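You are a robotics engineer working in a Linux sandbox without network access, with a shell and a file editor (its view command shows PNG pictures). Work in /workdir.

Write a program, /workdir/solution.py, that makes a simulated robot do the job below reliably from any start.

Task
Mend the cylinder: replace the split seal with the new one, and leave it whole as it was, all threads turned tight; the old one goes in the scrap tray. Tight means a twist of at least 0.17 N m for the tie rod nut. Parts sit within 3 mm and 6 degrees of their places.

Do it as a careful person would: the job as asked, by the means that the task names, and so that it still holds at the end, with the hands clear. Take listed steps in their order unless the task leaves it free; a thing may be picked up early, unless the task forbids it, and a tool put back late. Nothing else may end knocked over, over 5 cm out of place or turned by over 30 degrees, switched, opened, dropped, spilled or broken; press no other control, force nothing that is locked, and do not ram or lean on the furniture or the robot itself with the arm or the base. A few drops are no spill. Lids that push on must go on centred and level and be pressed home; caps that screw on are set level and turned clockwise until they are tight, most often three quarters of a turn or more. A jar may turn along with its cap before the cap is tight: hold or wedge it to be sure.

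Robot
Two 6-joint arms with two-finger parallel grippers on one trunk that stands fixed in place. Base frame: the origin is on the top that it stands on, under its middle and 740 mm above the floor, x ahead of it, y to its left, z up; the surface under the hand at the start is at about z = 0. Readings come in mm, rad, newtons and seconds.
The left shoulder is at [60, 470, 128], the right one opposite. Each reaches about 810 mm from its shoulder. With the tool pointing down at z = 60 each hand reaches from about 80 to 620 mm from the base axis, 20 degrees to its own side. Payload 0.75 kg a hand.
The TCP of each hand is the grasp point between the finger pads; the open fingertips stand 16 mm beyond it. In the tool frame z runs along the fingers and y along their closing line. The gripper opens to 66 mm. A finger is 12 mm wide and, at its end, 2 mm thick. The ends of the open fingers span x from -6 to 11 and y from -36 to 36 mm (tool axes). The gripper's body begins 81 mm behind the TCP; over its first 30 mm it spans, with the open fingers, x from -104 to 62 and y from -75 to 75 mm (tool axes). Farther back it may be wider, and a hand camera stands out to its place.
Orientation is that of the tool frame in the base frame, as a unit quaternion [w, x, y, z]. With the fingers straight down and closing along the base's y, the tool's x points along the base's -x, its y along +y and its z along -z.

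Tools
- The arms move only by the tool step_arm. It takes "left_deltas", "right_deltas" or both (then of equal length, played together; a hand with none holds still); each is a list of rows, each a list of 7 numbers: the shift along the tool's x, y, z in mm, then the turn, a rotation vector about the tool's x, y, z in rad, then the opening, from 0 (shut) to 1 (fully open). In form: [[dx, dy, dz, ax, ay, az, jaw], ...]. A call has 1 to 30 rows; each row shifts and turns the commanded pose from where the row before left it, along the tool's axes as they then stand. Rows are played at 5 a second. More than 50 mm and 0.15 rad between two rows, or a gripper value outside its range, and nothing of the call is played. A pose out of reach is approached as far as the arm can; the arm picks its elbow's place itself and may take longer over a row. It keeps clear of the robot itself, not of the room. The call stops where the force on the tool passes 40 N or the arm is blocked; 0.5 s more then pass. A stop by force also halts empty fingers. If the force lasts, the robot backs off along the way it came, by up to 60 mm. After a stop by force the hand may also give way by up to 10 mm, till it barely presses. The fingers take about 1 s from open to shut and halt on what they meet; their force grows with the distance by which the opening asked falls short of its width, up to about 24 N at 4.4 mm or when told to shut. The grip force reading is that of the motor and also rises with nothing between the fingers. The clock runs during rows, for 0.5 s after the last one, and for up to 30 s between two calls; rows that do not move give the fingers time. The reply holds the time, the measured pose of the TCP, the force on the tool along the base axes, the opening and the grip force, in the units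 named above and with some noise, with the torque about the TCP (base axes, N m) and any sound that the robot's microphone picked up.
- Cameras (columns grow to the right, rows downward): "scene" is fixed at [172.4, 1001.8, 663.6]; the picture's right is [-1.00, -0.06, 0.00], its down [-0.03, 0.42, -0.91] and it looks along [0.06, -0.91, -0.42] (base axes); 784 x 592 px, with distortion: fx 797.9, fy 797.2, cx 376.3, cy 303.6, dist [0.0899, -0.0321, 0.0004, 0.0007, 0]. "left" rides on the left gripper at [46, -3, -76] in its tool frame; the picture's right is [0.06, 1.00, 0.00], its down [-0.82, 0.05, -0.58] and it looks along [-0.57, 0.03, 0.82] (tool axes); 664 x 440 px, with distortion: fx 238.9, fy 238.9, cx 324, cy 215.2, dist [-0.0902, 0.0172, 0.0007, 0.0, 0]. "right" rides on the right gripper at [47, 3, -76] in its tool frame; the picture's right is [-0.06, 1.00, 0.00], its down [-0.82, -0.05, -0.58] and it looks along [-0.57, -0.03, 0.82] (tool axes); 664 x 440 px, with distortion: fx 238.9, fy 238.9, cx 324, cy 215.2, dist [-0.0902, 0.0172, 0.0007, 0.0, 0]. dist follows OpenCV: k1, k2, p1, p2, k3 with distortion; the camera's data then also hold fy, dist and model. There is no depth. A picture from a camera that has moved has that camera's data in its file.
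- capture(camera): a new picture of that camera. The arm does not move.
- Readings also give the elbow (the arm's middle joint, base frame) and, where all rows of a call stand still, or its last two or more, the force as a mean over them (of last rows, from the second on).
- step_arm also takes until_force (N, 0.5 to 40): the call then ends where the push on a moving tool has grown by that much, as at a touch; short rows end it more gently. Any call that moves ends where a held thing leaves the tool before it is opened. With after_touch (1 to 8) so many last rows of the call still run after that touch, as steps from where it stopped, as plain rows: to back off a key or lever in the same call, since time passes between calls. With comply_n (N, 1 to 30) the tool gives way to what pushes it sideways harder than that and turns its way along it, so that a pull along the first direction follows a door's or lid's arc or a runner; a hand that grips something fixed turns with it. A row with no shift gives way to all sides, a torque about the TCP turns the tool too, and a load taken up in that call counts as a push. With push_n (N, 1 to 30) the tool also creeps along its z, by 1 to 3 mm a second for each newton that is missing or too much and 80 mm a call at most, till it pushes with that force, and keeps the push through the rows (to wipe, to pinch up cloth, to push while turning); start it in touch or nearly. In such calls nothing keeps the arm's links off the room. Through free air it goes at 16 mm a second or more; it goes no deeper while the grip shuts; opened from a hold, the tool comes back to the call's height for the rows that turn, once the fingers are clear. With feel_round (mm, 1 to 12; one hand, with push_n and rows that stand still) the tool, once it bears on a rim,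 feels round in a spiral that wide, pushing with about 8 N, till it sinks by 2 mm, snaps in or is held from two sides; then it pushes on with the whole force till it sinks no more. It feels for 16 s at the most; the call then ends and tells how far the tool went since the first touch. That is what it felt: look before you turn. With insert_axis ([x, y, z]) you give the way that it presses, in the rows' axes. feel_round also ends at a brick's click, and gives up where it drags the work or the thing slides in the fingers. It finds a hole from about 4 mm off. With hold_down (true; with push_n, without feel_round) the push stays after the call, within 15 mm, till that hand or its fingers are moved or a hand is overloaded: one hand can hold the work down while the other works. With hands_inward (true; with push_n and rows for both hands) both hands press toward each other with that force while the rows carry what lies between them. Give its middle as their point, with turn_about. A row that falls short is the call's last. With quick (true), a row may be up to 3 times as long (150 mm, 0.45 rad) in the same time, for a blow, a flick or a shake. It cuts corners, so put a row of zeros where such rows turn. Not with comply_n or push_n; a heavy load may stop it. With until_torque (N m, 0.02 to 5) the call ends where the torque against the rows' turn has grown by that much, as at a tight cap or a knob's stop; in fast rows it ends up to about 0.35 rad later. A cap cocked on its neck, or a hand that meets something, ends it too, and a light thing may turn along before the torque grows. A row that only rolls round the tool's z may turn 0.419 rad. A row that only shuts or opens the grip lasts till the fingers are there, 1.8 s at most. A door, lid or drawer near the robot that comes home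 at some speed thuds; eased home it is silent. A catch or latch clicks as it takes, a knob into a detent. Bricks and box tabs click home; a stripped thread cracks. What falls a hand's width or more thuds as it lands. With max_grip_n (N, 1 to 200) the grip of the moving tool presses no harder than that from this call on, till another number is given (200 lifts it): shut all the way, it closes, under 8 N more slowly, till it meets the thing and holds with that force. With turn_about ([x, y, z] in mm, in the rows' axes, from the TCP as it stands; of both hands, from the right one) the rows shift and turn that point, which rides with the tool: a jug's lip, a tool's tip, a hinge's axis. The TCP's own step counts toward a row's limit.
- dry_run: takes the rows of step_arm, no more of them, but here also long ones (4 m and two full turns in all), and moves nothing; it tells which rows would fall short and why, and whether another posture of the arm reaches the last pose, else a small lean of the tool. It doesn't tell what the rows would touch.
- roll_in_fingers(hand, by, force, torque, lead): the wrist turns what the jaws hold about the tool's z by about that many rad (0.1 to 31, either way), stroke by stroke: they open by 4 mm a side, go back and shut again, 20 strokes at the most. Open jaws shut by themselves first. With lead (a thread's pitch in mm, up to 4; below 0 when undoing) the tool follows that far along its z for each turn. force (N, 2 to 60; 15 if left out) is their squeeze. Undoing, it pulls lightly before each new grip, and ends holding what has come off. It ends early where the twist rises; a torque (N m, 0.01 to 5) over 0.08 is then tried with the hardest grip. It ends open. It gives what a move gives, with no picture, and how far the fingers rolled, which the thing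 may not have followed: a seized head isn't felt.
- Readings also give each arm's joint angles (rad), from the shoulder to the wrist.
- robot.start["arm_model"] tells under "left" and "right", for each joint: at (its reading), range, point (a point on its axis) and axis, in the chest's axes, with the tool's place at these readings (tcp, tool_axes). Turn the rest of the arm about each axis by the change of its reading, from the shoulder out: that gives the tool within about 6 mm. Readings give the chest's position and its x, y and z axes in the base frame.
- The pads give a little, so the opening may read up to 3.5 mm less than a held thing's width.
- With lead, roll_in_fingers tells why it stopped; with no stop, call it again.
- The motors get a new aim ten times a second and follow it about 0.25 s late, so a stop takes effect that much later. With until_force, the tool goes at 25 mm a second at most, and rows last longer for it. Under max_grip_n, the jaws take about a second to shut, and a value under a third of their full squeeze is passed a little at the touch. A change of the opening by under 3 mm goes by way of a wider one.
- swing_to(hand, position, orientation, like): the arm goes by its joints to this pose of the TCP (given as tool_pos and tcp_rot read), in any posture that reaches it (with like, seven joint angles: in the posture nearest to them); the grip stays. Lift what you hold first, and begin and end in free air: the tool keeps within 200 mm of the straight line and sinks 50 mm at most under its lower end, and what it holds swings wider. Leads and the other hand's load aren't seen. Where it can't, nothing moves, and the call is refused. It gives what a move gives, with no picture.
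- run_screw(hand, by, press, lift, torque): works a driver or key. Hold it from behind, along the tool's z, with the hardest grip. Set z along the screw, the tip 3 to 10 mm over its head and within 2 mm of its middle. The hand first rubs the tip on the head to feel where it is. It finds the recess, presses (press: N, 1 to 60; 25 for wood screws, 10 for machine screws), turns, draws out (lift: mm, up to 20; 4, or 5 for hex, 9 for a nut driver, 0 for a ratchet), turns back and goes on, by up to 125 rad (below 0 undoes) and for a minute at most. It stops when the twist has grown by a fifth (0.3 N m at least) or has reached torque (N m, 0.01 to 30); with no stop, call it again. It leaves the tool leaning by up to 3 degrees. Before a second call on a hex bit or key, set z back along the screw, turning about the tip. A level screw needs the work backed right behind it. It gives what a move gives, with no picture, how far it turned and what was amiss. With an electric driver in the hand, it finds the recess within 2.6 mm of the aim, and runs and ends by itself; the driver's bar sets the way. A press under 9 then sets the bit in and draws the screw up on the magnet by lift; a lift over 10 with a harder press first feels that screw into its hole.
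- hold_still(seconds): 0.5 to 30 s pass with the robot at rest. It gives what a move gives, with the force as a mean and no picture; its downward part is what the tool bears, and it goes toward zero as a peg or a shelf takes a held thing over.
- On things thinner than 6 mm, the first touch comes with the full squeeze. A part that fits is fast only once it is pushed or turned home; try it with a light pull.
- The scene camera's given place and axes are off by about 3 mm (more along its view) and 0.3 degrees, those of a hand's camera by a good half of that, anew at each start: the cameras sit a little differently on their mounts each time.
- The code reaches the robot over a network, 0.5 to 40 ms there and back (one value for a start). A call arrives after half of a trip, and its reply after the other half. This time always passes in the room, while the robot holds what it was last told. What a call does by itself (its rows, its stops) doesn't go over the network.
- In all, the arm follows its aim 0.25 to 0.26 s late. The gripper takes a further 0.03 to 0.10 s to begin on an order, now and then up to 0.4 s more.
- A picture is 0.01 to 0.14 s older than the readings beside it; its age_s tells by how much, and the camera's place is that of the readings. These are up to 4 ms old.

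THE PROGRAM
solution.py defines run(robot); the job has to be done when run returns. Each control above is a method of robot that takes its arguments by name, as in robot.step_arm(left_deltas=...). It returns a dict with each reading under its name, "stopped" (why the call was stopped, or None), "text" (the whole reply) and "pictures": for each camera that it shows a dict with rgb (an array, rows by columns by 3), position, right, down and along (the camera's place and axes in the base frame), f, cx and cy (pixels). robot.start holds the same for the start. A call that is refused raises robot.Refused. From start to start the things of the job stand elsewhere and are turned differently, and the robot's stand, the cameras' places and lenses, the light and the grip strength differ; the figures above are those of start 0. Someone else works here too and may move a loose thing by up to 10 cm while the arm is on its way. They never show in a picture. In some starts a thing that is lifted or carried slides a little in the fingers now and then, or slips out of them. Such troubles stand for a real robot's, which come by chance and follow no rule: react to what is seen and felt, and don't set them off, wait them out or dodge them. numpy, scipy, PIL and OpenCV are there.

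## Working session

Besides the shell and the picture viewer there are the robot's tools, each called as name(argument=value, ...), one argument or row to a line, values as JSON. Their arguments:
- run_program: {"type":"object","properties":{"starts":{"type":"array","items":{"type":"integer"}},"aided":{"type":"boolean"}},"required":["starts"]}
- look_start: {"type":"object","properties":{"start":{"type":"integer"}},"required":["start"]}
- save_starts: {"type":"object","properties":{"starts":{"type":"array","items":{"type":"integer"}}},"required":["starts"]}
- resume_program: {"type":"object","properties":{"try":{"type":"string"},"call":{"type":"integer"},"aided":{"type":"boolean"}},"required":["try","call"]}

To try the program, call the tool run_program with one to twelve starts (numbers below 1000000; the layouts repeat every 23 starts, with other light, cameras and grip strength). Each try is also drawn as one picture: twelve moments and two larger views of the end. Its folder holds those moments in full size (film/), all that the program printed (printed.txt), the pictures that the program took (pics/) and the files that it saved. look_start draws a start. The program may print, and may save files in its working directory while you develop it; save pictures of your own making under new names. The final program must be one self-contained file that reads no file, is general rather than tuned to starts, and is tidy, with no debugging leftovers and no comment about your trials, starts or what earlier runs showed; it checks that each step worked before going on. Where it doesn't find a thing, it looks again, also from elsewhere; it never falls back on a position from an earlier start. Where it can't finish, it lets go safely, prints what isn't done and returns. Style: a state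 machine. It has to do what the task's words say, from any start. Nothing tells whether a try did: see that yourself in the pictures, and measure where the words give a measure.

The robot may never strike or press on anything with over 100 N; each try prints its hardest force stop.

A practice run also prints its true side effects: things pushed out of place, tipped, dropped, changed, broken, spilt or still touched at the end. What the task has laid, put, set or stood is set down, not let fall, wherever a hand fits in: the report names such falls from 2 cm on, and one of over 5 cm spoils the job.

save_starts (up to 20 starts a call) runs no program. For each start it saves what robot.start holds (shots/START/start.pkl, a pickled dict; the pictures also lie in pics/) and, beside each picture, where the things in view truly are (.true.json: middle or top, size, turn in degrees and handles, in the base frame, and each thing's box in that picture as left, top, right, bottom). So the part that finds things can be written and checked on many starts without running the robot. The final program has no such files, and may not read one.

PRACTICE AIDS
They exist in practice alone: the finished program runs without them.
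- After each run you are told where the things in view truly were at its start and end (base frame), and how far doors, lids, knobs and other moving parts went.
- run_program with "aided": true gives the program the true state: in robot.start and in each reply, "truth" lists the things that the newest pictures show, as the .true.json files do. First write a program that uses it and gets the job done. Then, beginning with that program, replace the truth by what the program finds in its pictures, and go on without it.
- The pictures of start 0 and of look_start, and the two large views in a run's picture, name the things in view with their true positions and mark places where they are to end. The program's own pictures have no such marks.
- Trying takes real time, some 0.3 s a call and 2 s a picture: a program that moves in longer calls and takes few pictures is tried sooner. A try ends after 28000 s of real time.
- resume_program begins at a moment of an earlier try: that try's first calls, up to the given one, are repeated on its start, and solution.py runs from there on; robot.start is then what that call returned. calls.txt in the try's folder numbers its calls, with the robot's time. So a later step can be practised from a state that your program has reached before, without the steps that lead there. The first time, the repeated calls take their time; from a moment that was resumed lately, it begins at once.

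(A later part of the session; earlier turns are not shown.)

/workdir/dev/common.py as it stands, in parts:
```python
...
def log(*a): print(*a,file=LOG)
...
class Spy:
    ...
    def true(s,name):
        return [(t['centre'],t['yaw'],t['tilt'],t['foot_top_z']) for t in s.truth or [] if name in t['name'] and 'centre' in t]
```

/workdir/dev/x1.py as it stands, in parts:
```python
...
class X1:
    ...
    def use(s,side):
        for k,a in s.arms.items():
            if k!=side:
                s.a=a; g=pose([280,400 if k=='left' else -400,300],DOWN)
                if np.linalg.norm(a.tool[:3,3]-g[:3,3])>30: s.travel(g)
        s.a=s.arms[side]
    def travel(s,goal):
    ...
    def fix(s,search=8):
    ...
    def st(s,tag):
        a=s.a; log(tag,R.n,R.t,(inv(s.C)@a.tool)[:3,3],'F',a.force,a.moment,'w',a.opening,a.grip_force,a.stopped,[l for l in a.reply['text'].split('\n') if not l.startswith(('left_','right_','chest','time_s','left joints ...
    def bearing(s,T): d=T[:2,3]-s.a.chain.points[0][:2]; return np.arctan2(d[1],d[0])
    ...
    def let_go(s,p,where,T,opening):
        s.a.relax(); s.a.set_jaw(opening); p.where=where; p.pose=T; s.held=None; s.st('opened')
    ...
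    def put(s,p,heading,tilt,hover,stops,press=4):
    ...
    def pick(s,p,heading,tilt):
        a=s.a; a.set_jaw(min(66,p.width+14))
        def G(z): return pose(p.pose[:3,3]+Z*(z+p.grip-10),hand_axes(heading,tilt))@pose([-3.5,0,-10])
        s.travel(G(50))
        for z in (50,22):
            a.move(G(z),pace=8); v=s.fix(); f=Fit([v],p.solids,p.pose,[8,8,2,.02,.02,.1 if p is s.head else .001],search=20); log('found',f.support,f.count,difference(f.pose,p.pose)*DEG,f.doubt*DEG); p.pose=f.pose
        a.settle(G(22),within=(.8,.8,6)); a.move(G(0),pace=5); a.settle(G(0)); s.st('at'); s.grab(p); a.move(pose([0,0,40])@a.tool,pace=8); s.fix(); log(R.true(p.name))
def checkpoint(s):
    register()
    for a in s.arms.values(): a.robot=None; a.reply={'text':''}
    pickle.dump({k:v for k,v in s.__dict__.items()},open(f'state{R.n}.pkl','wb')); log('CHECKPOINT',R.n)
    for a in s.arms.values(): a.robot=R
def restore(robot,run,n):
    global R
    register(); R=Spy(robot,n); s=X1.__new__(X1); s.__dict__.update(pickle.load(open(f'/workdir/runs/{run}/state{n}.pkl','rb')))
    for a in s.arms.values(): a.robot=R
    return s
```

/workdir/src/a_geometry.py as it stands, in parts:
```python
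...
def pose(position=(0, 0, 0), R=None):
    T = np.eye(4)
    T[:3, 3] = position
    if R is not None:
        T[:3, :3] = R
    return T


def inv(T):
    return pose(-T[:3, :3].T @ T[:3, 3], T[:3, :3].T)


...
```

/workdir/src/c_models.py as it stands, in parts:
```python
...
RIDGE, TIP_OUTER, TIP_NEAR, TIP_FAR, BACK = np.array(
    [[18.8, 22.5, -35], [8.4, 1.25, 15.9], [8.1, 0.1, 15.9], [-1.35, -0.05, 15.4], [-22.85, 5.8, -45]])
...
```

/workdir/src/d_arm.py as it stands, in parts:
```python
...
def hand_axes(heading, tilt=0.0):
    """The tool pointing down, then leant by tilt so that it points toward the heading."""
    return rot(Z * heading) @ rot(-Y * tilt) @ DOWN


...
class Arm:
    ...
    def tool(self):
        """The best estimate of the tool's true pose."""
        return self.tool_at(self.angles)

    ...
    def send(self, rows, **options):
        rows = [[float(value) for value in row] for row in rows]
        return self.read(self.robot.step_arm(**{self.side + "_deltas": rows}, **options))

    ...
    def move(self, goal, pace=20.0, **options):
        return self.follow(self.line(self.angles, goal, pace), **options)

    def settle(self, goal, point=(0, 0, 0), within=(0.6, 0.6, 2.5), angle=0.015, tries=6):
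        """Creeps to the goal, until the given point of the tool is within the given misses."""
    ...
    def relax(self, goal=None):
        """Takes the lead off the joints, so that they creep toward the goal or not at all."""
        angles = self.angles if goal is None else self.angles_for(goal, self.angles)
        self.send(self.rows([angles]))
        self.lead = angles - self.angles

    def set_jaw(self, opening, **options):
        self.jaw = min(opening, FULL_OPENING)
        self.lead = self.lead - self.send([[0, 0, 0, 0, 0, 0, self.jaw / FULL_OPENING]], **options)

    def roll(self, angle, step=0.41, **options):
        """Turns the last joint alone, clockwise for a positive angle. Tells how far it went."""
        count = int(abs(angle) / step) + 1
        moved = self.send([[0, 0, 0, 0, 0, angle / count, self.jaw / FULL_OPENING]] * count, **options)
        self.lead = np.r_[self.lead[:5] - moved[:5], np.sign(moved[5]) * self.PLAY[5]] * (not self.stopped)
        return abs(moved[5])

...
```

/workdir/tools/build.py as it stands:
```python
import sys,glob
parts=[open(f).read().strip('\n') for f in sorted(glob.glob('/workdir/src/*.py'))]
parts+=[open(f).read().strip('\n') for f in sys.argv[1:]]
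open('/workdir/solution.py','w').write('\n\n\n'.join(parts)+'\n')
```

```bash
cd /workdir && ls runs/011_start3/pics | head -50; cat tools/ov.py tools/mont.py tools/vis.py tools/zoom.py; cat runs/011_start3/printed.txt | tail -20; sed -n 1,400p runs/011_start3/calls.txt | sed -n '355,370p' | cut -c1-200
```

```text
383_right.json
383_right.png
384_right.json
384_right.png
387_right.json
387_right.png
389_right.json
389_right.png
393_right.json
393_right.png
395_right.json
395_right.png
398_right.json
398_right.png
401_right.json
401_right.png
403_right.json
403_right.png
410_left.json
410_left.png
412_left.json
412_left.png
419_left.json
419_left.png
421_left.json
421_left.png
423_left.json
423_left.png
426_left.json
426_left.png
435_left.json
435_left.png
443_left.json
443_left.png
446_left.json
446_left.png
448_left.json
448_left.png
452_left.json
452_left.png
454_left.json
454_left.png
463_left.json
463_left.png
465_left.json
465_left.png
467_left.json
467_left.png
470_left.json
470_left.png
from vis import *
def load(run,n):
    pic,cam,tool,op,C,parts=pickle.load(open(f'/workdir/runs/{run}/view{n}.pkl','rb'))
    v=View(pic); v.camera=cam; Fingers(op).hide(v,tool); return v,tool,C,parts
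def draw(v,bodies,box,sc,gamma=1):
    d=[(v.project(apply(T,visible_edges(v,S,T,[b for b in bodies if b[0] is not S])[:,:3])),c) for (S,T),c in zip(bodies,[(0,0,255),(0,255,0),(255,0,255),(255,255,0)]*3)]
    return zoom(v.rgb,box,sc,gamma,0,d)
import sys
from PIL import Image, ImageDraw
# usage: mont.py out cols scale [crop=l,t,r,b] files...
out=sys.argv[1]; cols=int(sys.argv[2]); sc=float(sys.argv[3]); fs=sys.argv[4:]
crop=None
if fs[0].startswith('crop='): crop=tuple(int(v) for v in fs[0][5:].split(',')); fs=fs[1:]
ims=[]
for f in fs:
    im=Image.open(f).convert('RGB')
    if crop: im=im.crop(crop)
    im=im.resize((int(im.width*sc),int(im.height*sc)),Image.BICUBIC)
    ImageDraw.Draw(im).text((3,3),f.split('/')[-1],fill=(255,255,0)); ims.append(im)
w=max(i.width for i in ims); h=max(i.height for i in ims)
M=Image.new('RGB',(w*cols,h*((len(ims)+cols-1)//cols)))
for i,im in enumerate(ims): M.paste(im,((i%cols)*w,(i//cols)*h))
M.save(out)
import sys,pickle,glob,os
sys.path.insert(0,'/workdir/tools')
for f in sorted(glob.glob('/workdir/src/*.py')): exec(open(f).read())
from zoom import *
np.set_printoptions(suppress=True,linewidth=200,precision=2)
import cv2, numpy as np
def zoom(rgb,box,sc,gamma=1.0,grid=10,draw=None):
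    l,t,r,b=box
    im=(255*(rgb[t:b,l:r]/255.)**gamma).astype(np.uint8)
    im=cv2.resize(im,None,fx=sc,fy=sc,interpolation=cv2.INTER_CUBIC)[:,:,::-1].copy()
    f=lambda u,v:(int(round(((u-l)+.5)*sc-.5)),int(round(((v-t)+.5)*sc-.5)))
    if grid:
        for u in range((l//grid+1)*grid,r,grid):
            cv2.line(im,f(u,t),f(u,t+1.5),(0,255,255),1)
            if u%(2*grid)==0: cv2.putText(im,str(u),(f(u,t)[0]-12,22),0,.4,(0,255,255))
            for v in range((t//grid+1)*grid,b,grid): cv2.circle(im,f(u,v),1,(0,255,255),-1)
        for v in range((t//grid+1)*grid,b,grid):
            if v%(2*grid)==0: cv2.putText(im,str(v),(0,f(l,v)[1]+4),0,.4,(0,255,255))
    for pts,col in (draw or []):
        for u,v in pts:
            if np.isfinite(u+v) and abs(u)<5000 and abs(v)<5000: cv2.circle(im,f(u,v),1,col,-1)
    return im
def tile(ims,cols,name):
    h=max(i.shape[0] for i in ims); w=max(i.shape[1] for i in ims)
    M=np.zeros((h*((len(ims)+cols-1)//cols),w*cols,3),np.uint8)
    for k,i in enumerate(ims): M[(k//cols)*h:(k//cols)*h+i.shape[0],(k%cols)*w:(k%cols)*w+i.shape[1]]=i
    cv2.imwrite(name,M)
355 561.6 s step_arm
356 568.0 s step_arm
357 568.7 s step_arm
358 573.0 s step_arm
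359 574.0 s step_arm
360 574.0 s capture
361 575.8 s step_arm
362 575.9 s capture
363 577.3 s step_arm
364 579.0 s step_arm
365 580.2 s step_arm
366 581.0 s step_arm
367 582.5 s step_arm
368 584.5 s step_arm
369 584.5 s capture
370 589.0 s step_arm
```

```bash
cd /workdir && python3 tools/mont.py v/a.png 2 1 runs/011_start3/pics/410_left.png runs/011_start3/pics/412_left.png runs/011_start3/pics/419_left.png runs/011_start3/pics/403_right.png; grep -n "barrel" runs/010_start3/log.txt | tail -1 | cut -c1-100; grep -n "parked" runs/009_start3/log.txt | cut -c1-200
```

```text
26:parked [331.11 188.16   0.  ] [([215.0, 28.0, 143.0], -90.0, 0, [132.0, 154.0]), ([333.0, 186.0, 11.0], -117.0, 0, [0.0, 22.0]), ([215.0, -28.0, 143.0], -90.0, 0, [132.0, 154.0]), ([271.0, -28.0, 1
49:parked [261.29 198.36   0.  ] [([263.0, 198.0, 11.0], -125.0, 0, [0.0, 22.0]), ([333.0, 186.0, 11.0], -117.0, 0, [0.0, 22.0]), ([215.0, -28.0, 143.0], -90.0, 0, [132.0, 154.0]), ([271.0, -28.0, 143
74:parked [ 340.63 -328.48    0.  ] [([263.0, 198.0, 11.0], -125.0, 0, [0.0, 22.0]), ([333.0, 186.0, 11.0], -117.0, 0, [0.0, 22.0]), ([344.0, -327.0, 11.0], 170.0, 0, [0.0, 22.0]), ([271.0, -28.0, 143
97:parked [ 350.76 -248.83    0.  ] [([263.0, 198.0, 11.0], -125.0, 0, [0.0, 22.0]), ([333.0, 186.0, 11.0], -117.0, 0, [0.0, 22.0]), ([344.0, -327.0, 11.0], 170.0, 0, [0.0, 22.0]), ([352.0, -248.0, 11
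136:parked [150.3  199.03   0.  ] [([146.0, 199.0, 20.0], -91.0, 0, [0.0, 39.0])]
174:parked [210.56 298.22   0.  ] [([211.0, 299.0, 40.0], -91.0, 0, [0.0, 80.0])]
```

View /workdir/v/a.png

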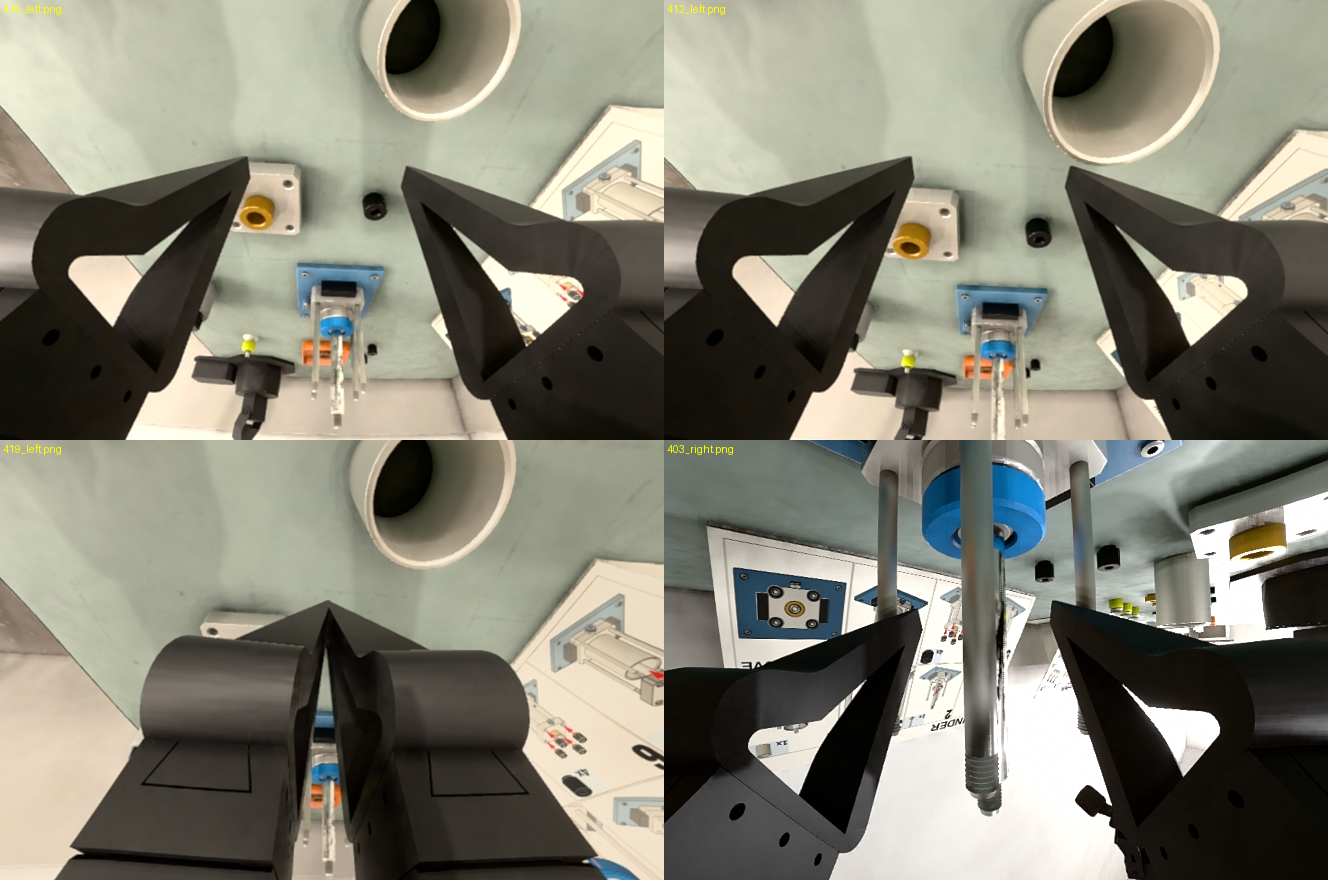

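```bash
cd /workdir
cat > dev/r4.py <<'E'
def refind(s,p,name,heading,tilt):
    a=s.a; a.set_jaw(66); g=pose(p.pose[:3,3]+Z*(p.grip+70),hand_axes(heading,tilt)); s.travel(g); s.fix()
    c=min((t[0] for t in R.true(name)),key=lambda c:np.hypot(*(p.pose[:2,3]-c[:2]))); log('true',c,p.pose[:3,3])
    if np.hypot(*(p.pose[:2,3]-c[:2]))>12: p.pose[:2,3]=c[:2]
def run(robot):
    s=restore(robot,'011_start3',355); C=s.C
    s.use('left'); a=s.a; p=s.barrel; refind(s,p,'barrel',-np.pi/2,.15); s.pick(p,-np.pi/2,.15); checkpoint(s)
    if a.opening<50: return
    s.put(p,-np.pi/2,.15,148,[(146,2),(80,1),(37,.5)]); checkpoint(s)
    if (a.tool@p.in_hand)[2,3]>37: return
    s.let_go(p,'mounted',p.home,66); s.fix(); a.move(pose([0,0,95])@a.tool,pace=10); s.fix(); log(R.true('barrel')); checkpoint(s)
    p=s.head; refind(s,p,'head',-1.2,.25); s.pick(p,-1.2,.25); checkpoint(s)
    s.put(p,-1.2,.25,70,[(68,.6),(35,.5)]); s.let_go(p,'mounted',p.home,42); s.fix(); a.move(pose([0,0,50])@a.tool,pace=10); s.fix(); log(R.true('head')); checkpoint(s)
    p=s.nuts[1]; refind(s,p,'nut',s.bearing(p.pose),0); s.pick(p,s.bearing(p.pose),0); checkpoint(s)
    s.put(p,s.bearing(p.home),0,24,[(17,.5)],press=-3); checkpoint(s)
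    g=p.home@pose([0,0,p.grip])
    for k in range(9):
        a.set_jaw(0); w=a.roll(2.85-a.twist,until_torque=.25); s.st('stroke'); a.set_jaw(28.5); s.fix(); log(w,[t for t in R.true('nut') if t[0][2]>100])
        a.relax(pose(g[:3,3]+Z*max(0,7-1.13*(k+1)),hand_axes(np.arctan2(-a.tool[1,0],-a.tool[0,0]))))
        a.roll(-2.85-a.twist); checkpoint(s)
E
python3 tools/build.py dev/common.py dev/x1.py dev/r4.py
```

```text
(no output)
```

resume_program(
  try="011_start3",
  call=355,
  aided=true,
)

```text
start 3: the program ran to its end; ended at 589 s after 18 calls; force stops 0; side effects: none; picture: runs/012_start3/film.png
truly, at the start (base frame, mm): piston rod middle [243.0, 0.0, 98.0], turned -90.0 degrees; new seal middle [76.0, -81.0, 7.0], turned 63.0 degrees; cylinder barrel middle [243.0, 0.0, 74.0], turned -90.0 degrees; cylinder head middle [237.0, 0.0, 129.0], turned -90.0 degrees; tie rod nut middle [215.0, 28.0, 143.0], turned -90.0 degrees; tie rod nut middle [271.0, 28.0, 143.0], turned -90.0 degrees; tie rod nut middle [215.0, -28.0, 143.0], turned -90.0 degrees; tie rod nut middle [271.0, -28.0, 143.0], turned -90.0 degrees; scrap tray top [243.0, -290.0, 4.0], turned -90.0 degrees; scrap tray middle [243.0, -290.0, 11.0], turned -90.0 degrees; leaflet middle [537.0, 103.0, 133.0], turned -89.0 degrees; yellow-capped suction cup middle [68.0, -230.0, 22.0], turned -80.0 degrees
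truly, at the end (base frame, mm): piston rod middle [243.0, 0.0, 98.0], turned -90.0 degrees; new seal middle [243.0, 1.0, 57.0], turned -6.0 degrees; cylinder barrel middle [259.0, 349.0, 40.0], turned -91.0 degrees; cylinder head middle [146.0, 198.0, 20.0], turned -91.0 degrees; tie rod nut middle [264.0, 198.0, 11.0], turned -125.0 degrees; tie rod nut middle [335.0, 185.0, 11.0], turned -117.0 degrees; tie rod nut middle [344.0, -327.0, 11.0], turned 171.0 degrees; tie rod nut middle [353.0, -249.0, 11.0], turned -159.0 degrees; split seal middle [245.0, -292.0, 11.0], turned -25.0 degrees; scrap tray top [243.0, -290.0, 4.0], turned -90.0 degrees; bellows cup middle [348.0, 480.0, 15.0], turned -90.0 degrees; backing plate middle [206.0, 550.0, 16.0], turned -90.0 degrees; plate rest middle [206.0, 550.0, 6.0], turned -90.0 degrees; brass stem nut middle [278.0, 545.0, 7.0], turned -90.0 degrees; bellows cup middle [348.0, 545.0, 15.0], turned -90.0 degrees; scrap tray middle [243.0, -290.0, 11.0], turned -90.0 degrees
```

```bash
cd /workdir && cut -c1-260 runs/012_start3/log.txt; cut -c1-200 runs/012_start3/replies.txt
```

```text
travel 0 0 25 0
travel 0 0 17 0
  fix 359 (0.78, 435) [ 0.19  0.39  0.25 -0.11  0.08 -0.01] [-32.62 298.19 142.92]
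true [211.0, 299.0, 40.0] [210.56 298.22   0.  ]
travel 0 0 1 0
  fix 363 (0.78, 452) [ 0.09  0.19 -0.14  0.01  0.   -0.02] [-32.5  296.18 121.98]
found 0.18222222222222223 225 [ 1.48  7.31 -0.23  0.11 -0.27 -0.  ] [1.38 1.57 1.51 0.86 0.77 0.06]
  fix 365 (0.76, 443) [ 0.09  0.33 -0.11 -0.04 -0.04  0.  ] [-29.68 303.29  93.33]
found 0.16862745098039217 255 [-3.05  3.72 -0.18 -0.11 -0.01  0.  ] [1.13 1.76 1.47 0.93 0.64 0.06]
at 369 585.0 [-33.56 307.88  72.08] F [ 5.7 -4.  -2.5] [-0.02  0.01  0.02] w 65.9 0.0 None []
shut 371 587.3 [-32.96 308.29  72.09] F [-0.3 -1.7 -1. ] [0.07 0.01 0.02] w 0.1 20.8 None []
  held 0.15 194 [ 3.72  3.63 -0.08 -0.35  0.36  0.  ] [0.88 0.91 1.42 0.64 0.62 0.06]
  fix 373 (0.8, 158) [-0.13 -0.    0.02 -0.02  0.05 -0.15] [-32.07 309.21 115.03]
[([259.0, 349.0, 40.0], -91.0, 0, [0.0, 80.0])]
CHECKPOINT 373
356 568.0 step_arm {'right_deltas': 26} [] [279.1, -400.1, 302.4] [-0.5, 1.6, -7.9] [0.03, -0.39, -0.07] 56.0 0.1
357 568.8 step_arm {'left_deltas': 1} [] [282.5, 396.8, 300.0] [-0.6, 0.1, 0.2] [0.02, 0.0, -0.01] 65.9 0.0
358 573.6 step_arm {'left_deltas': 18} [] [207.2, 289.7, 145.5] [7.1, -5.5, 3.8] [0.24, 0.19, -0.06] 65.9 0.1
359 573.6 capture {'camera': 'left'} ['taken']
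360 574.7 step_arm {'left_deltas': 1} [] [207.0, 289.8, 145.3] [6.0, -5.3, 3.1] [0.24, 0.1, -0.04] 65.9 0.0
361 576.5 step_arm {'left_deltas': 2} [] [206.5, 287.3, 124.2] [1.3, 1.1, 5.4] [0.18, 0.26, -0.08] 65.9 0.1
362 577.5 step_arm {'left_deltas': 2} [] [207.4, 287.5, 124.6] [-5.9, 4.5, -4.2] [-0.16, -0.25, 0.03] 65.9 0.1
363 577.5 capture {'camera': 'left'} ['taken']
364 579.4 step_arm {'left_deltas': 5} [] [210.9, 294.6, 95.9] [0.3, -0.9, 6.1] [0.21, 0.18, -0.05] 65.9 0.3
365 579.4 capture {'camera': 'left'} ['taken']
366 580.9 step_arm {'left_deltas': 3} [] [206.2, 299.0, 95.8] [6.5, -5.9, 1.8] [0.14, 0.22, -0.04] 65.9 0.0
367 582.7 step_arm {'left_deltas': 6} [] [205.7, 297.8, 72.8] [0.2, -1.9, 5.3] [0.17, 0.16, -0.07] 65.9 0.0
368 583.9 step_arm {'left_deltas': 3} [] [207.7, 299.4, 74.5] [4.4, -5.4, -3.1] [0.02, 0.03, 0.04] 65.9 0.2
369 585.0 step_arm {'left_deltas': 3} [] [207.4, 299.4, 74.6] [5.7, -4.0, -2.5] [-0.02, 0.01, 0.02] 65.9 0.0
370 585.8 step_arm {'left_deltas': 1} [] [207.6, 299.7, 74.5] [1.1, -1.2, -0.4] [0.18, 0.26, -0.01] 65.9 0.0
371 587.3 step_arm {'left_deltas': 1} [] [208.0, 299.8, 74.6] [-0.3, -1.7, -1.0] [0.07, 0.01, 0.02] 0.1 20.8
372 589.3 step_arm {'left_deltas': 7} [] [208.3, 300.7, 117.7] [-0.8, -1.3, -7.2] [-0.18, -0.1, 0.06] 0.1 20.4
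373 589.3 capture {'camera': 'left'} ['taken']
```

```bash
cd /workdir && sed -i "s/s=restore(robot,'011_start3',355); C=s.C/s=restore(robot,'012_start3',373); C=s.C; s.held=None; s.barrel.where='bench'; s.barrel.pose=pose([259,349,0])/" dev/r4.py && python3 tools/build.py dev/common.py dev/x1.py dev/r4.py
```

```text
(no output)
```

resume_program(
  try="012_start3",
  call=373,
  aided=true,
)

```text
start 3: the program ran to its end; ended at 790 s after 155 calls; force stops 0; side effects: none; picture: runs/013_start3/film.png
truly, at the start (base frame, mm): piston rod middle [243.0, 0.0, 98.0], turned -90.0 degrees; new seal middle [76.0, -81.0, 7.0], turned 63.0 degrees; cylinder barrel middle [243.0, 0.0, 74.0], turned -90.0 degrees; cylinder head middle [237.0, 0.0, 129.0], turned -90.0 degrees; tie rod nut middle [215.0, 28.0, 143.0], turned -90.0 degrees; tie rod nut middle [271.0, 28.0, 143.0], turned -90.0 degrees; tie rod nut middle [215.0, -28.0, 143.0], turned -90.0 degrees; tie rod nut middle [271.0, -28.0, 143.0], turned -90.0 degrees; scrap tray top [243.0, -290.0, 4.0], turned -90.0 degrees; scrap tray middle [243.0, -290.0, 11.0], turned -90.0 degrees; leaflet middle [537.0, 103.0, 133.0], turned -89.0 degrees; yellow-capped suction cup middle [68.0, -230.0, 22.0], turned -80.0 degrees
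truly, at the end (base frame, mm): piston rod middle [243.0, 0.0, 98.0], turned -90.0 degrees; cylinder barrel middle [243.0, 0.0, 74.0], turned -91.0 degrees; cylinder head middle [237.0, 1.0, 130.0], turned -90.0 degrees; tie rod nut middle [215.0, 28.0, 143.0], turned 149.0 degrees; tie rod nut middle [335.0, 185.0, 11.0], turned -117.0 degrees; tie rod nut middle [344.0, -327.0, 11.0], turned 171.0 degrees; tie rod nut middle [353.0, -249.0, 11.0], turned -159.0 degrees; split seal middle [245.0, -292.0, 11.0], turned -25.0 degrees; scrap tray top [243.0, -290.0, 4.0], turned -90.0 degrees; scrap tray middle [243.0, -290.0, 11.0], turned -90.0 degrees; leaflet middle [537.0, 103.0, 133.0], turned -89.0 degrees; yellow-capped suction cup middle [68.0, -230.0, 22.0], turned -80.0 degrees
```

```bash
cd /workdir && grep -v "^  fix\|^  held\|^travel" runs/013_start3/log.txt | cut -c1-250
```

```text
true [259.0, 349.0, 40.0] [259. 349.   0.]
found 0.9013452914798207 223 [-0.67  1.85 -0.87  0.02 -0.02 -0.  ] [0.23 0.28 0.32 0.22 0.2  0.06]
found 0.8859315589353612 263 [ 0.05  0.1   0.23 -0.02 -0.02 -0.  ] [0.19 0.24 0.21 0.17 0.17 0.06]
at 385 603.0 [ 15.32 348.88  72.46] F [ 7.  -3.1 -1.4] [ 0.12  0.16 -0.06] w 66.1 0.1 None []
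shut 387 605.2 [ 15.11 349.21  72.51] F [ 0.2 -1.9  0.8] [ 0.04 -0.1  -0.01] w 55.2 25.7 None []
[([260.0, 351.0, 82.0], -90.0, 0, [41.0, 122.0])]
CHECKPOINT 389
stop 396 616.6 [ -0.99  -2.14 253.26] F [  7.8 -18.2   8. ] [ 0.22  0.15 -0.03] w 55.2 25.6 None []
True 3 [ -0.58   0.03 147.57  -0.18  -0.23  -0.13] [([244.0, -2.0, 212.0], -91.0, 1, [172.0, 253.0])] [([243.0, 0.0, 98.0], -90.0, 0, [22.0, 174.0])]
stop 399 621.3 [  0.35  -2.49 185.54] F [  4.1 -10.2  -0.4] [ 0.09 -0.03  0.01] w 55.2 25.8 None []
True 1 [ 0.08 -0.24 79.91 -0.13  0.31  0.07] [([244.0, 1.0, 153.0], -91.0, 0, [113.0, 194.0])] [([243.0, 0.0, 98.0], -90.0, 0, [22.0, 174.0])]
stop 402 625.1 [  0.07  -2.25 142.4 ] F [ 0.4 -1.5  3.7] [0.21 0.17 0.  ] w 55.2 25.3 None []
True 1 [ 0.14 -0.25 36.73 -0.31  0.02 -0.14] [([243.0, 0.0, 114.0], -91.0, 0, [74.0, 154.0])] [([243.0, 0.0, 98.0], -90.0, 0, [22.0, 174.0])]
pressed 403 628.8 [ -0.28  -2.98 106.51] F [ 3.2 -5.1 17.9] [ 0.55  0.41 -0.09] w 55.2 26.1 None []
[ 0.31 -0.16 -0.04  0.46 -0.33 -0.35] [([243.0, -1.0, 74.0], -92.0, 0, [34.0, 115.0])] [([243.0, 0.0, 98.0], -90.0, 0, [22.0, 174.0])]
CHECKPOINT 404
opened 406 630.9 [  0.11  -2.94 107.37] F [ 0.   0.3 -1.8] [-0.17 -0.12  0.06] w 65.8 0.0 None []
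[([243.0, 0.0, 74.0], -92.0, 0, [34.0, 114.0])]
CHECKPOINT 409
true [146.0, 198.0, 20.0] [150.3  199.03   0.  ]
found 0.8421052631578947 342 [ 1.39 -0.21 -0.46  0.33  0.1  -0.38] [0.14 0.13 0.22 0.27 0.33 0.19]
found 0.8440860215053764 372 [-0.12  0.04 -0.11 -0.02 -0.04  0.1 ] [0.12 0.1  0.16 0.23 0.29 0.16]
at 426 654.5 [-90.53 198.44  43.6 ] F [ 3.9 -8.9 -4.2] [-0.28 -0.03  0.02] w 43.0 0.0 None []
shut 428 656.3 [-91.83 198.35  43.5 ] F [-0.6 -0.2 -0.1] [-0.18 -0.2  -0.02] w 29.6 26.5 None []
[([146.0, 200.0, 59.0], -92.0, 0, [39.0, 78.0])]
CHECKPOINT 430
stop 440 671.8 [  0.47   0.52 222.25] F [  7.1 -16.6   3.4] [ 0.17  0.13 -0.06] w 29.6 26.2 None []
False 6 [ 0.68 -0.14 68.18 -0.47 -0.26  0.23] [([238.0, 0.0, 195.0], -91.0, 0, [175.0, 215.0])] [([243.0, 0.0, 98.0], -90.0, 0, [22.0, 174.0])]
stop 443 675.3 [ -0.16   0.01 188.4 ] F [ 1.  -2.5  1. ] [0.11 0.07 0.  ] w 29.6 25.5 None []
True 1 [-0.15 -0.29 34.32  0.01  0.06 -0.07] [([237.0, -1.0, 169.0], -91.0, 1, [149.0, 189.0])] [([243.0, 0.0, 98.0], -90.0, 0, [22.0, 174.0])]
pressed 444 678.7 [ -0.07   0.   153.47] F [-0.1 -1.8  7.8] [ 0.45 -0.02  0.1 ] w 29.6 26.4 None []
[ 0.17 -0.31 -0.33  0.75 -0.11 -0.29] [([237.0, 0.0, 130.0], -91.0, 0, [110.0, 149.0])] [([243.0, 0.0, 98.0], -90.0, 0, [22.0, 174.0])]
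opened 447 680.6 [  0.04  -0.3  155.76] F [-0.7  0.6 -2.4] [0.22 0.04 0.01] w 41.5 0.1 None []
[([237.0, 0.0, 130.0], -90.0, 0, [110.0, 149.0])]
CHECKPOINT 450
true [264.0, 198.0, 11.0] [261.29 198.36   0.  ]
found 1.0 50 [ 1.55  0.95  0.38  0.1   0.13 -0.  ] [0.36 0.36 1.15 0.98 0.98 0.06]
found 0.9666666666666667 60 [-0.23 -0.17 -0.09  0.19  0.21 -0.  ] [0.29 0.32 0.8  0.96 0.92 0.06]
at 464 699.5 [ 21.79 196.55  26.25] F [0.  0.1 3.7] [0.12 0.12 0.02] w 35.5 0.0 None []
shut 466 701.5 [ 21.24 196.35  26.75] F [-3.1  2.4  0.7] [ 0.   -0.04 -0.05] w 21.4 26.0 None []
[([264.0, 197.0, 52.0], -126.0, 0, [41.0, 63.0]), ([335.0, 185.0, 11.0], -117.0, 0, [0.0, 22.0]), ([344.0, -327.0, 11.0], 171.0, 0, [0.0, 22.0]), ([353.0, -249.0, 11.0], -159.0, 0, [0.0, 22.0]), ([278.0, 480.0, 7.0], -90.0, 0, [0.0, 14.0]), ([278.0, 
CHECKPOINT 468
stop 472 708.9 [-26.62  25.19 175.53] F [  3.7 -13.    4.2] [0.31 0.   0.01] w 21.4 25.7 None []
True 0 [ 0.27  0.48 17.22  0.32 -0.17  0.03] [([216.0, 28.0, 160.0], -143.0, 0, [149.0, 171.0]), ([335.0, 185.0, 11.0], -117.0, 0, [0.0, 22.0]), ([344.0, -327.0, 11.0], 171.0, 0, [0.0, 22.0]), ([353.0, -249.0, 11.0], -159.0, 0, [0.0, 22.0])] [([243.0
pressed 473 711.0 [-27.07  25.37 165.69] F [ 0.  -4.2 19.2] [ 0.59  0.17 -0.04] w 21.4 25.7 None []
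[-0.21  0.31  7.58 -0.46  0.02 -0.04] [([215.0, 28.0, 150.0], -143.0, 0, [139.0, 161.0]), ([335.0, 185.0, 11.0], -117.0, 0, [0.0, 22.0]), ([344.0, -327.0, 11.0], 171.0, 0, [0.0, 22.0]), ([353.0, -249.0, 11.0], -159.0, 0, [0.0, 22.0])] [([243.0, 0.0, 
CHECKPOINT 474
stroke 476 714.0 [-29.38  29.61 164.21] F [-6.6 14.3 12.1] [0.47 0.17 0.04] w 21.2 25.8 None []
2.853966406475558 [([215.0, 28.0, 150.0], 53.0, 0, [139.0, 161.0])]
CHECKPOINT 480
stroke 482 723.5 [-27.75  27.44 157.34] F [ 0.6 -4.  -0.5] [ 0.17 -0.04  0.04] w 21.0 25.8 None []
5.670000401767984 [([215.0, 28.0, 149.0], 90.0, 0, [138.0, 160.0])]
CHECKPOINT 486
stroke 488 733.1 [-27.77  27.51 156.73] F [ 1.7 -8.  -0.2] [ 0.3  -0.05 -0.02] w 20.9 26.3 None []
5.681031282389998 [([215.0, 28.0, 148.0], 126.0, 0, [137.0, 159.0])]
CHECKPOINT 492
stroke 494 742.6 [-27.3   27.21 156.35] F [-3.3  7.7 -9.8] [-0.22  0.    0.07] w 21.0 25.9 None []
5.6797979615637235 [([215.0, 28.0, 147.0], 162.0, 0, [136.0, 158.0])]
CHECKPOINT 498
stroke 500 752.6 [-27.34  26.78 155.95] F [ 2.8 -9.5  0.5] [0.25 0.09 0.02] w 21.1 25.7 None []
5.672007547415812 [([215.0, 28.0, 145.0], -162.0, 0, [134.0, 156.0])]
CHECKPOINT 504
stroke 506 762.3 [-27.59  27.29 155.44] F [ 1.  -5.6  0.3] [ 0.21 -0.09  0.03] w 20.9 26.2 None []
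5.6700151779503685 [([215.0, 28.0, 144.0], -126.0, 0, [133.0, 155.0])]
CHECKPOINT 510
stroke 512 772.2 [-27.8   27.36 155.29] F [ 1.6 -6.7 -0.7] [0.17 0.13 0.02] w 21.2 26.2 None []
5.676172687813734 [([215.0, 28.0, 143.0], -91.0, 0, [132.0, 154.0])]
CHECKPOINT 516
stroke 518 780.6 [-29.72  30.94 155.31] F [ 1.1 -3.4  3.3] [ 0.28  0.19 -0.11] w 21.3 25.7 stopped in row 8 (left hand): the torque grew by the amount asked; the commanded pose is now the measured one ['stopped in row 8 (left hand): the torque grew b
2.6206615025750777 [([215.0, 28.0, 143.0], 153.0, 0, [132.0, 154.0])]
CHECKPOINT 522
stroke 524 786.7 [-31.19  24.01 157.32] F [ 1.3 -4.7  0.3] [ 0.32  0.23 -0.2 ] w 20.7 26.2 stopped in row 4 (left hand): the torque grew by the amount asked; the commanded pose is now the measured one ['stopped in row 4 (left hand): the torque grew b
0.6489633259732703 [([215.0, 28.0, 143.0], 149.0, 0, [132.0, 154.0])]
CHECKPOINT 528
```

```bash
cd /workdir
cat > dev/r5.py <<'E'
def run(robot):
    s=restore(robot,'013_start3',516); a=s.a; p=s.nuts[1]
    def step(d,n):
        for k in range(n):
            m=a.send([[0,0,0,0,0,d,0]]+[[0]*7]*3); R.capture(camera='left')
            log(round(a.twist,3),round(m[5],3),a.moment,a.force,a.opening,a.grip_force,[t[1] for t in R.true('nut') if t[0][2]>100],(inv(s.C)@a.tool)[:3,3],[l for l in a.reply['text'].split('\n') if not l.startswith(('left_','right_','chest','time_s','left joints','right joints'))])
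    a.set_jaw(0); step(.2,20); log('back'); step(-.2,14)
    s.st('end')
E
python3 tools/build.py dev/common.py dev/x1.py dev/r5.py
```

```text
(no output)
```

resume_program(
  try="013_start3",
  call=516,
  aided=true,
)

```text
start 3: the program ran to its end; ended at 827 s after 69 calls; force stops 0; side effects: cy nut0 is still touched; picture: runs/014_start3/film.png
truly, at the start (base frame, mm): piston rod middle [243.0, 0.0, 98.0], turned -90.0 degrees; new seal middle [76.0, -81.0, 7.0], turned 63.0 degrees; cylinder barrel middle [243.0, 0.0, 74.0], turned -90.0 degrees; cylinder head middle [237.0, 0.0, 129.0], turned -90.0 degrees; tie rod nut middle [215.0, 28.0, 143.0], turned -90.0 degrees; tie rod nut middle [271.0, 28.0, 143.0], turned -90.0 degrees; tie rod nut middle [215.0, -28.0, 143.0], turned -90.0 degrees; tie rod nut middle [271.0, -28.0, 143.0], turned -90.0 degrees; scrap tray top [243.0, -290.0, 4.0], turned -90.0 degrees; scrap tray middle [243.0, -290.0, 11.0], turned -90.0 degrees; leaflet middle [537.0, 103.0, 133.0], turned -89.0 degrees; yellow-capped suction cup middle [68.0, -230.0, 22.0], turned -80.0 degrees
truly, at the end (base frame, mm): piston rod middle [243.0, 0.0, 98.0], turned -90.0 degrees; cylinder barrel middle [243.0, 0.0, 74.0], turned -92.0 degrees; cylinder head middle [237.0, 0.0, 130.0], turned -91.0 degrees; tie rod nut middle [215.0, 28.0, 143.0], turned -87.0 degrees; tie rod nut middle [335.0, 185.0, 11.0], turned -117.0 degrees; tie rod nut middle [344.0, -327.0, 11.0], turned 171.0 degrees; tie rod nut middle [353.0, -249.0, 11.0], turned -159.0 degrees; split seal middle [245.0, -292.0, 11.0], turned -25.0 degrees; scrap tray top [243.0, -290.0, 4.0], turned -90.0 degrees; yellow-capped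 suction cup middle [68.0, -230.0, 22.0], turned -80.0 degrees; scrap tray middle [243.0, -290.0, 11.0], turned -90.0 degrees; leaflet middle [537.0, 103.0, 133.0], turned -89.0 degrees
```

```bash
cd /workdir && cut -c1-200 runs/014_start3/log.txt
```

```text
-2.655 -0.19 [-0.33 -0.19  0.06] [-1.7  6.6 -2.3] 21.0 25.6 [-100.0] [-28.17  27.82 155.77] []
-2.452 -0.203 [-0.31 -0.03  0.06] [-1.7  4.9  0. ] 21.0 26.1 [-112.0] [-28.25  27.86 155.79] []
-2.253 -0.199 [-0.32 -0.21  0.06] [-2.9  6.4 -3.5] 21.0 26.2 [-123.0] [-28.3   27.91 155.69] []
-2.054 -0.199 [-0.19 -0.17  0.03] [-2.3  4.   0.5] 21.0 26.0 [-135.0] [-28.35  27.94 155.7 ] []
-1.852 -0.202 [-0.26 -0.16  0.08] [-2.   3.8 -1.3] 21.0 26.1 [-146.0] [-28.38  27.99 155.7 ] []
-1.653 -0.199 [-0.15 -0.16  0.06] [-1.5  2.5  0.3] 21.0 25.6 [-157.0] [-28.39  28.02 155.6 ] []
-1.456 -0.197 [-0.31 -0.1   0.08] [-1.4  4.8 -0.9] 21.0 26.5 [-169.0] [-28.39  27.99 155.6 ] []
-1.257 -0.199 [-0.3  -0.06  0.09] [-2.9  4.  -0.4] 21.0 26.4 [180.0] [-28.38  28.03 155.52] []
-1.05 -0.207 [-0.2  -0.23  0.08] [-3.2  5.1 -0.8] 21.0 26.2 [168.0] [-28.25  28.18 155.52] []
-0.856 -0.194 [0.29 0.13 0.12] [ 0.9 -4.9  0.4] 21.0 25.8 [157.0] [-28.32  28.15 155.51] []
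-0.662 -0.194 [0.2  0.13 0.18] [ 1.5 -4.7  1. ] 21.0 25.8 [147.0] [-28.09  28.07 155.49] []
-0.464 -0.198 [ 0.2  -0.03  0.29] [ 0.6 -5.5 -0.8] 21.1 26.3 [138.0] [-28.13  28.11 155.43] []
-0.265 -0.198 [-0.33  0.1   0.27] [-2.9  3.9 -0.1] 21.3 25.9 [131.0] [-28.57  28.73 155.46] []
-0.064 -0.202 [-0.22 -0.03  0.21] [-3.8  7.3  0.5] 21.5 25.8 [131.0] [-29.17  30.56 155.37] []
0.148 -0.211 [ 0.3  -0.08  0.06] [-2.5  5.8  0.1] 21.0 26.1 [130.0] [-28.26  31.38 155.6 ] []
0.335 -0.187 [0.27 0.24 0.26] [-0.2 -1.3 -0.1] 21.1 26.5 [130.0] [-28.09  29.75 155.5 ] []
0.531 -0.196 [0.04 0.06 0.3 ] [-2.3  4.1  0.3] 21.9 25.5 [129.0] [-27.53  30.42 155.53] []
0.738 -0.207 [ 0.47 -0.08  0.12] [0.8 1.  2.2] 21.0 26.0 [129.0] [-25.8   31.94 155.68] []
0.934 -0.196 [ 0.34 -0.01  0.24] [-0.4  5.9  0.3] 20.2 26.0 [128.0] [-23.98  33.52 155.65] []
1.115 -0.181 [ 0.36 -0.06  0.45] [-1.2  9.1  0.1] 20.1 26.2 [120.0] [-22.86  33.15 155.5 ] []
back
0.984 0.131 [ 0.38  0.07 -0.47] [2.7 2.9 6.3] 19.8 25.5 [125.0] [-23.39  34.04 155.54] []
0.778 0.206 [ 0.13 -0.01 -0.35] [-1.1 10.2  2.6] 19.8 26.2 [136.0] [-24.41  35.02 155.72] []
0.571 0.207 [ 0.35  0.04 -0.22] [-2.7 11.3  3.5] 19.8 25.9 [148.0] [-25.98  35.37 155.53] []
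0.365 0.206 [ 0.58  0.32 -0.16] [-0.7  6.   7.5] 19.8 26.4 [160.0] [-27.42  35.58 155.72] []
0.162 0.203 [ 0.27  0.35 -0.11] [-4.  13.9  0.6] 19.8 25.8 [171.0] [-29.15  35.57 155.63] []
-0.038 0.199 [ 0.48  0.36 -0.12] [-4.   9.9  4.9] 19.8 25.9 [-178.0] [-30.52  35.18 155.6 ] []
-0.241 0.204 [ 0.24  0.59 -0.05] [-4.3 11.6  2.7] 19.8 25.6 [-166.0] [-31.97  34.56 155.78] []
-0.442 0.201 [ 0.39  0.39 -0.02] [-5.1  8.1  2.5] 19.8 26.0 [-155.0] [-33.21  33.53 155.64] []
-0.641 0.199 [ 0.21  0.33 -0.01] [-5.   7.9  1.1] 19.8 25.9 [-144.0] [-34.14  32.5  155.67] []
-0.845 0.204 [ 0.42  0.27 -0.03] [-3.5  3.2  3.6] 19.8 26.0 [-132.0] [-34.79  31.13 155.98] []
-1.045 0.2 [-0.14  0.12  0.01] [-7.1 11.5  0.4] 20.1 25.8 [-120.0] [-35.41  29.89 155.82] []
-1.243 0.198 [-0.3   0.11  0.  ] [-7.5 12.2 -3.7] 19.9 26.3 [-109.0] [-35.64  28.45 155.83] []
-1.443 0.2 [ 0.01  0.2  -0.03] [-5.1  4.2  0.2] 20.5 26.1 [-98.0] [-35.54  26.72 155.86] []
-1.639 0.195 [-0.31  0.14 -0.02] [-6.2  7.7 -5.2] 19.9 26.1 [-87.0] [-35.24  25.53 155.99] []
end 585 826.6 [-35.24  25.53 155.99] F [-6.2  7.7 -5.2] [-0.31  0.14 -0.02] w 19.9 26.1 None []
```

```bash
cd /workdir
cat > dev/r5.py <<'E'
def run(robot):
    s=restore(robot,'013_start3',516); a=s.a; p=s.nuts[1]
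    def step(d,n):
        for k in range(n):
            m=a.send([[0,0,0,0,0,d,0]]+[[0]*7]*3); R.capture(camera='left')
            log(round(a.twist,3),round(m[5],3),a.moment,a.force,a.opening,a.grip_force,[t[1] for t in R.true('nut') if t[0][2]>100],(inv(s.C)@a.tool)[:3,3],[l for l in a.reply['text'].split('\n') if not l.startswith(('left_','right_','chest','time_s','left joints','right joints'))])
    a.set_jaw(0); a.roll(1.6); a.set_jaw(29); a.roll(-a.twist)
    d=-p.home[:2,3]+s.C[:2,3]; h=np.arctan2(d[1],d[0]); log(h,s.bearing(p.home))
    g=pose(p.home[:3,3]+Z*27,hand_axes(h+.4)); a.move(g,pace=5); a.settle(g); s.fix(); g[2,3]-=7; a.move(g,pace=3); a.settle(g,within=(.6,.6,1.5)); s.st('deep'); a.relax()
    a.set_jaw(0); step(.1,13); a.set_jaw(29); s.st('end'); s.fix(); log(R.true('nut'))
E
python3 tools/build.py dev/common.py dev/x1.py dev/r5.py; ls shots/0 shots/0/pics; python3 tools/mont.py v/a.png 4 0.5 $(for i in 0 1 2 3 4 5 6 7 8 9 10 11; do ls shots/$i/pics/*scene.png; done)
```

```text
shots/0:
pics
start.pkl

shots/0/pics:
000_left.json
000_left.png
000_left.true.json
000_right.json
000_right.png
000_right.true.json
000_scene.json
000_scene.png
000_scene.true.json
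```

resume_program(
  try="013_start3",
  call=516,
  aided=true,
)

```text
start 3: the program ran to its end; ended at 814 s after 42 calls; force stops 0; side effects: none; picture: runs/015_start3/film.png
truly, at the start (base frame, mm): piston rod middle [243.0, 0.0, 98.0], turned -90.0 degrees; new seal middle [76.0, -81.0, 7.0], turned 63.0 degrees; cylinder barrel middle [243.0, 0.0, 74.0], turned -90.0 degrees; cylinder head middle [237.0, 0.0, 129.0], turned -90.0 degrees; tie rod nut middle [215.0, 28.0, 143.0], turned -90.0 degrees; tie rod nut middle [271.0, 28.0, 143.0], turned -90.0 degrees; tie rod nut middle [215.0, -28.0, 143.0], turned -90.0 degrees; tie rod nut middle [271.0, -28.0, 143.0], turned -90.0 degrees; scrap tray top [243.0, -290.0, 4.0], turned -90.0 degrees; scrap tray middle [243.0, -290.0, 11.0], turned -90.0 degrees; leaflet middle [537.0, 103.0, 133.0], turned -89.0 degrees; yellow-capped suction cup middle [68.0, -230.0, 22.0], turned -80.0 degrees
truly, at the end (base frame, mm): piston rod middle [243.0, 0.0, 98.0], turned -90.0 degrees; cylinder barrel middle [243.0, 0.0, 74.0], turned -92.0 degrees; cylinder head middle [236.0, 0.0, 130.0], turned -90.0 degrees; tie rod nut middle [215.0, 28.0, 143.0], turned 136.0 degrees; tie rod nut middle [335.0, 185.0, 11.0], turned -117.0 degrees; tie rod nut middle [344.0, -327.0, 11.0], turned 171.0 degrees; tie rod nut middle [353.0, -249.0, 11.0], turned -159.0 degrees; split seal middle [245.0, -292.0, 11.0], turned -25.0 degrees; scrap tray top [243.0, -290.0, 4.0], turned -90.0 degrees; scrap tray middle [243.0, -290.0, 11.0], turned -90.0 degrees; leaflet middle [537.0, 103.0, 133.0], turned -89.0 degrees; yellow-capped suction cup middle [68.0, -230.0, 22.0], turned -80.0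 degrees
```

```bash
cd /workdir && cut -c1-200 runs/015_start3/log.txt
```

```text
-0.7853981633974483 -1.2337479031920575
  held 0.95 73 [-1.39  0.16 -3.93 -0.22 -0.17  0.  ] [0.32 0.2  0.49 0.66 0.8  0.06]
  fix 527 (0.86, 365) [ 0.05 -0.24  0.07  0.11 -0.14 -0.18] [-28.05  27.37 159.51]
deep 528 793.3 [-28.08  27.94 150.78] F [ 0.7 -1.8  4.4] [ 0.24 -0.02 -0.05] w 29.0 0.1 None []
-0.77 -0.092 [-0.32 -0.07  0.09] [-3.   7.9 -1.5] 22.1 25.9 [175.0] [-28.39  28.24 150.66] []
-0.668 -0.102 [-0.31 -0.17  0.11] [-4.1 11.  -3.1] 22.1 26.5 [169.0] [-28.38  28.37 150.68] []
-0.57 -0.097 [ 0.27 -0.04  0.06] [ 0.8 -1.4  0.5] 22.1 25.4 [164.0] [-28.36  28.28 150.69] []
-0.468 -0.103 [0.21 0.11 0.07] [ 0.3 -0.8  1. ] 21.7 25.6 [159.0] [-28.33  28.3  150.69] []
-0.37 -0.098 [0.28 0.01 0.04] [ 0.7 -3.   0.1] 21.7 25.9 [159.0] [-28.31  28.43 150.69] []
-0.268 -0.102 [-0.03 -0.12  0.09] [-2.8  6.5 -0.7] 21.1 26.6 [158.0] [-28.47  28.65 150.89] []
-0.175 -0.093 [-0.14 -0.2   0.14] [-2.7  6.3  0.1] 21.1 25.9 [154.0] [-28.36  28.57 150.98] []
-0.075 -0.1 [ 0.18 -0.12  0.17] [-1.4 -0.1 -0.6] 21.1 25.7 [149.0] [-28.32  28.61 150.97] []
0.023 -0.098 [0.13 0.   0.18] [-1.2  0.   0.4] 21.1 25.9 [145.0] [-28.28  28.61 150.98] []
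0.124 -0.101 [0.18 0.03 0.2 ] [-0.6 -0.4  0.3] 21.2 25.9 [141.0] [-28.26  28.62 150.97] []
0.22 -0.096 [ 0.17 -0.08  0.3 ] [ 0.  -0.5 -0.5] 21.3 26.0 [138.0] [-28.13  28.72 150.97] []
0.318 -0.098 [0.01 0.08 0.25] [-1.6  4.  -0.1] 21.7 26.0 [136.0] [-28.12  29.22 151.  ] []
0.422 -0.104 [-0.15 -0.08  0.26] [-2.8  8.  -0.1] 22.0 26.1 [136.0] [-27.59  30.14 151.22] []
end 557 814.1 [-26.98  29.75 151.21] F [-1.1  2.6 -1. ] [ 0.27  0.18 -0.01] w 28.7 0.1 None []
  held 0.84 75 [-1.41 -2.63  6.9   0.24 -0.01 -0.  ] [0.21 0.32 0.45 0.83 0.67 0.06]
  fix 558 (0.79, 435) [ 0.34  0.46 -0.5  -0.26  0.12  0.05] [-26.63  30.21 150.72]
[([215.0, 28.0, 143.0], 136.0, 0, [132.0, 154.0]), ([335.0, 185.0, 11.0], -117.0, 0, [0.0, 22.0]), ([344.0, -327.0, 11.0], 171.0, 0, [0.0, 22.0]), ([353.0, -249.0, 11.0], -159.0, 0, [0.0, 22.0])]
```

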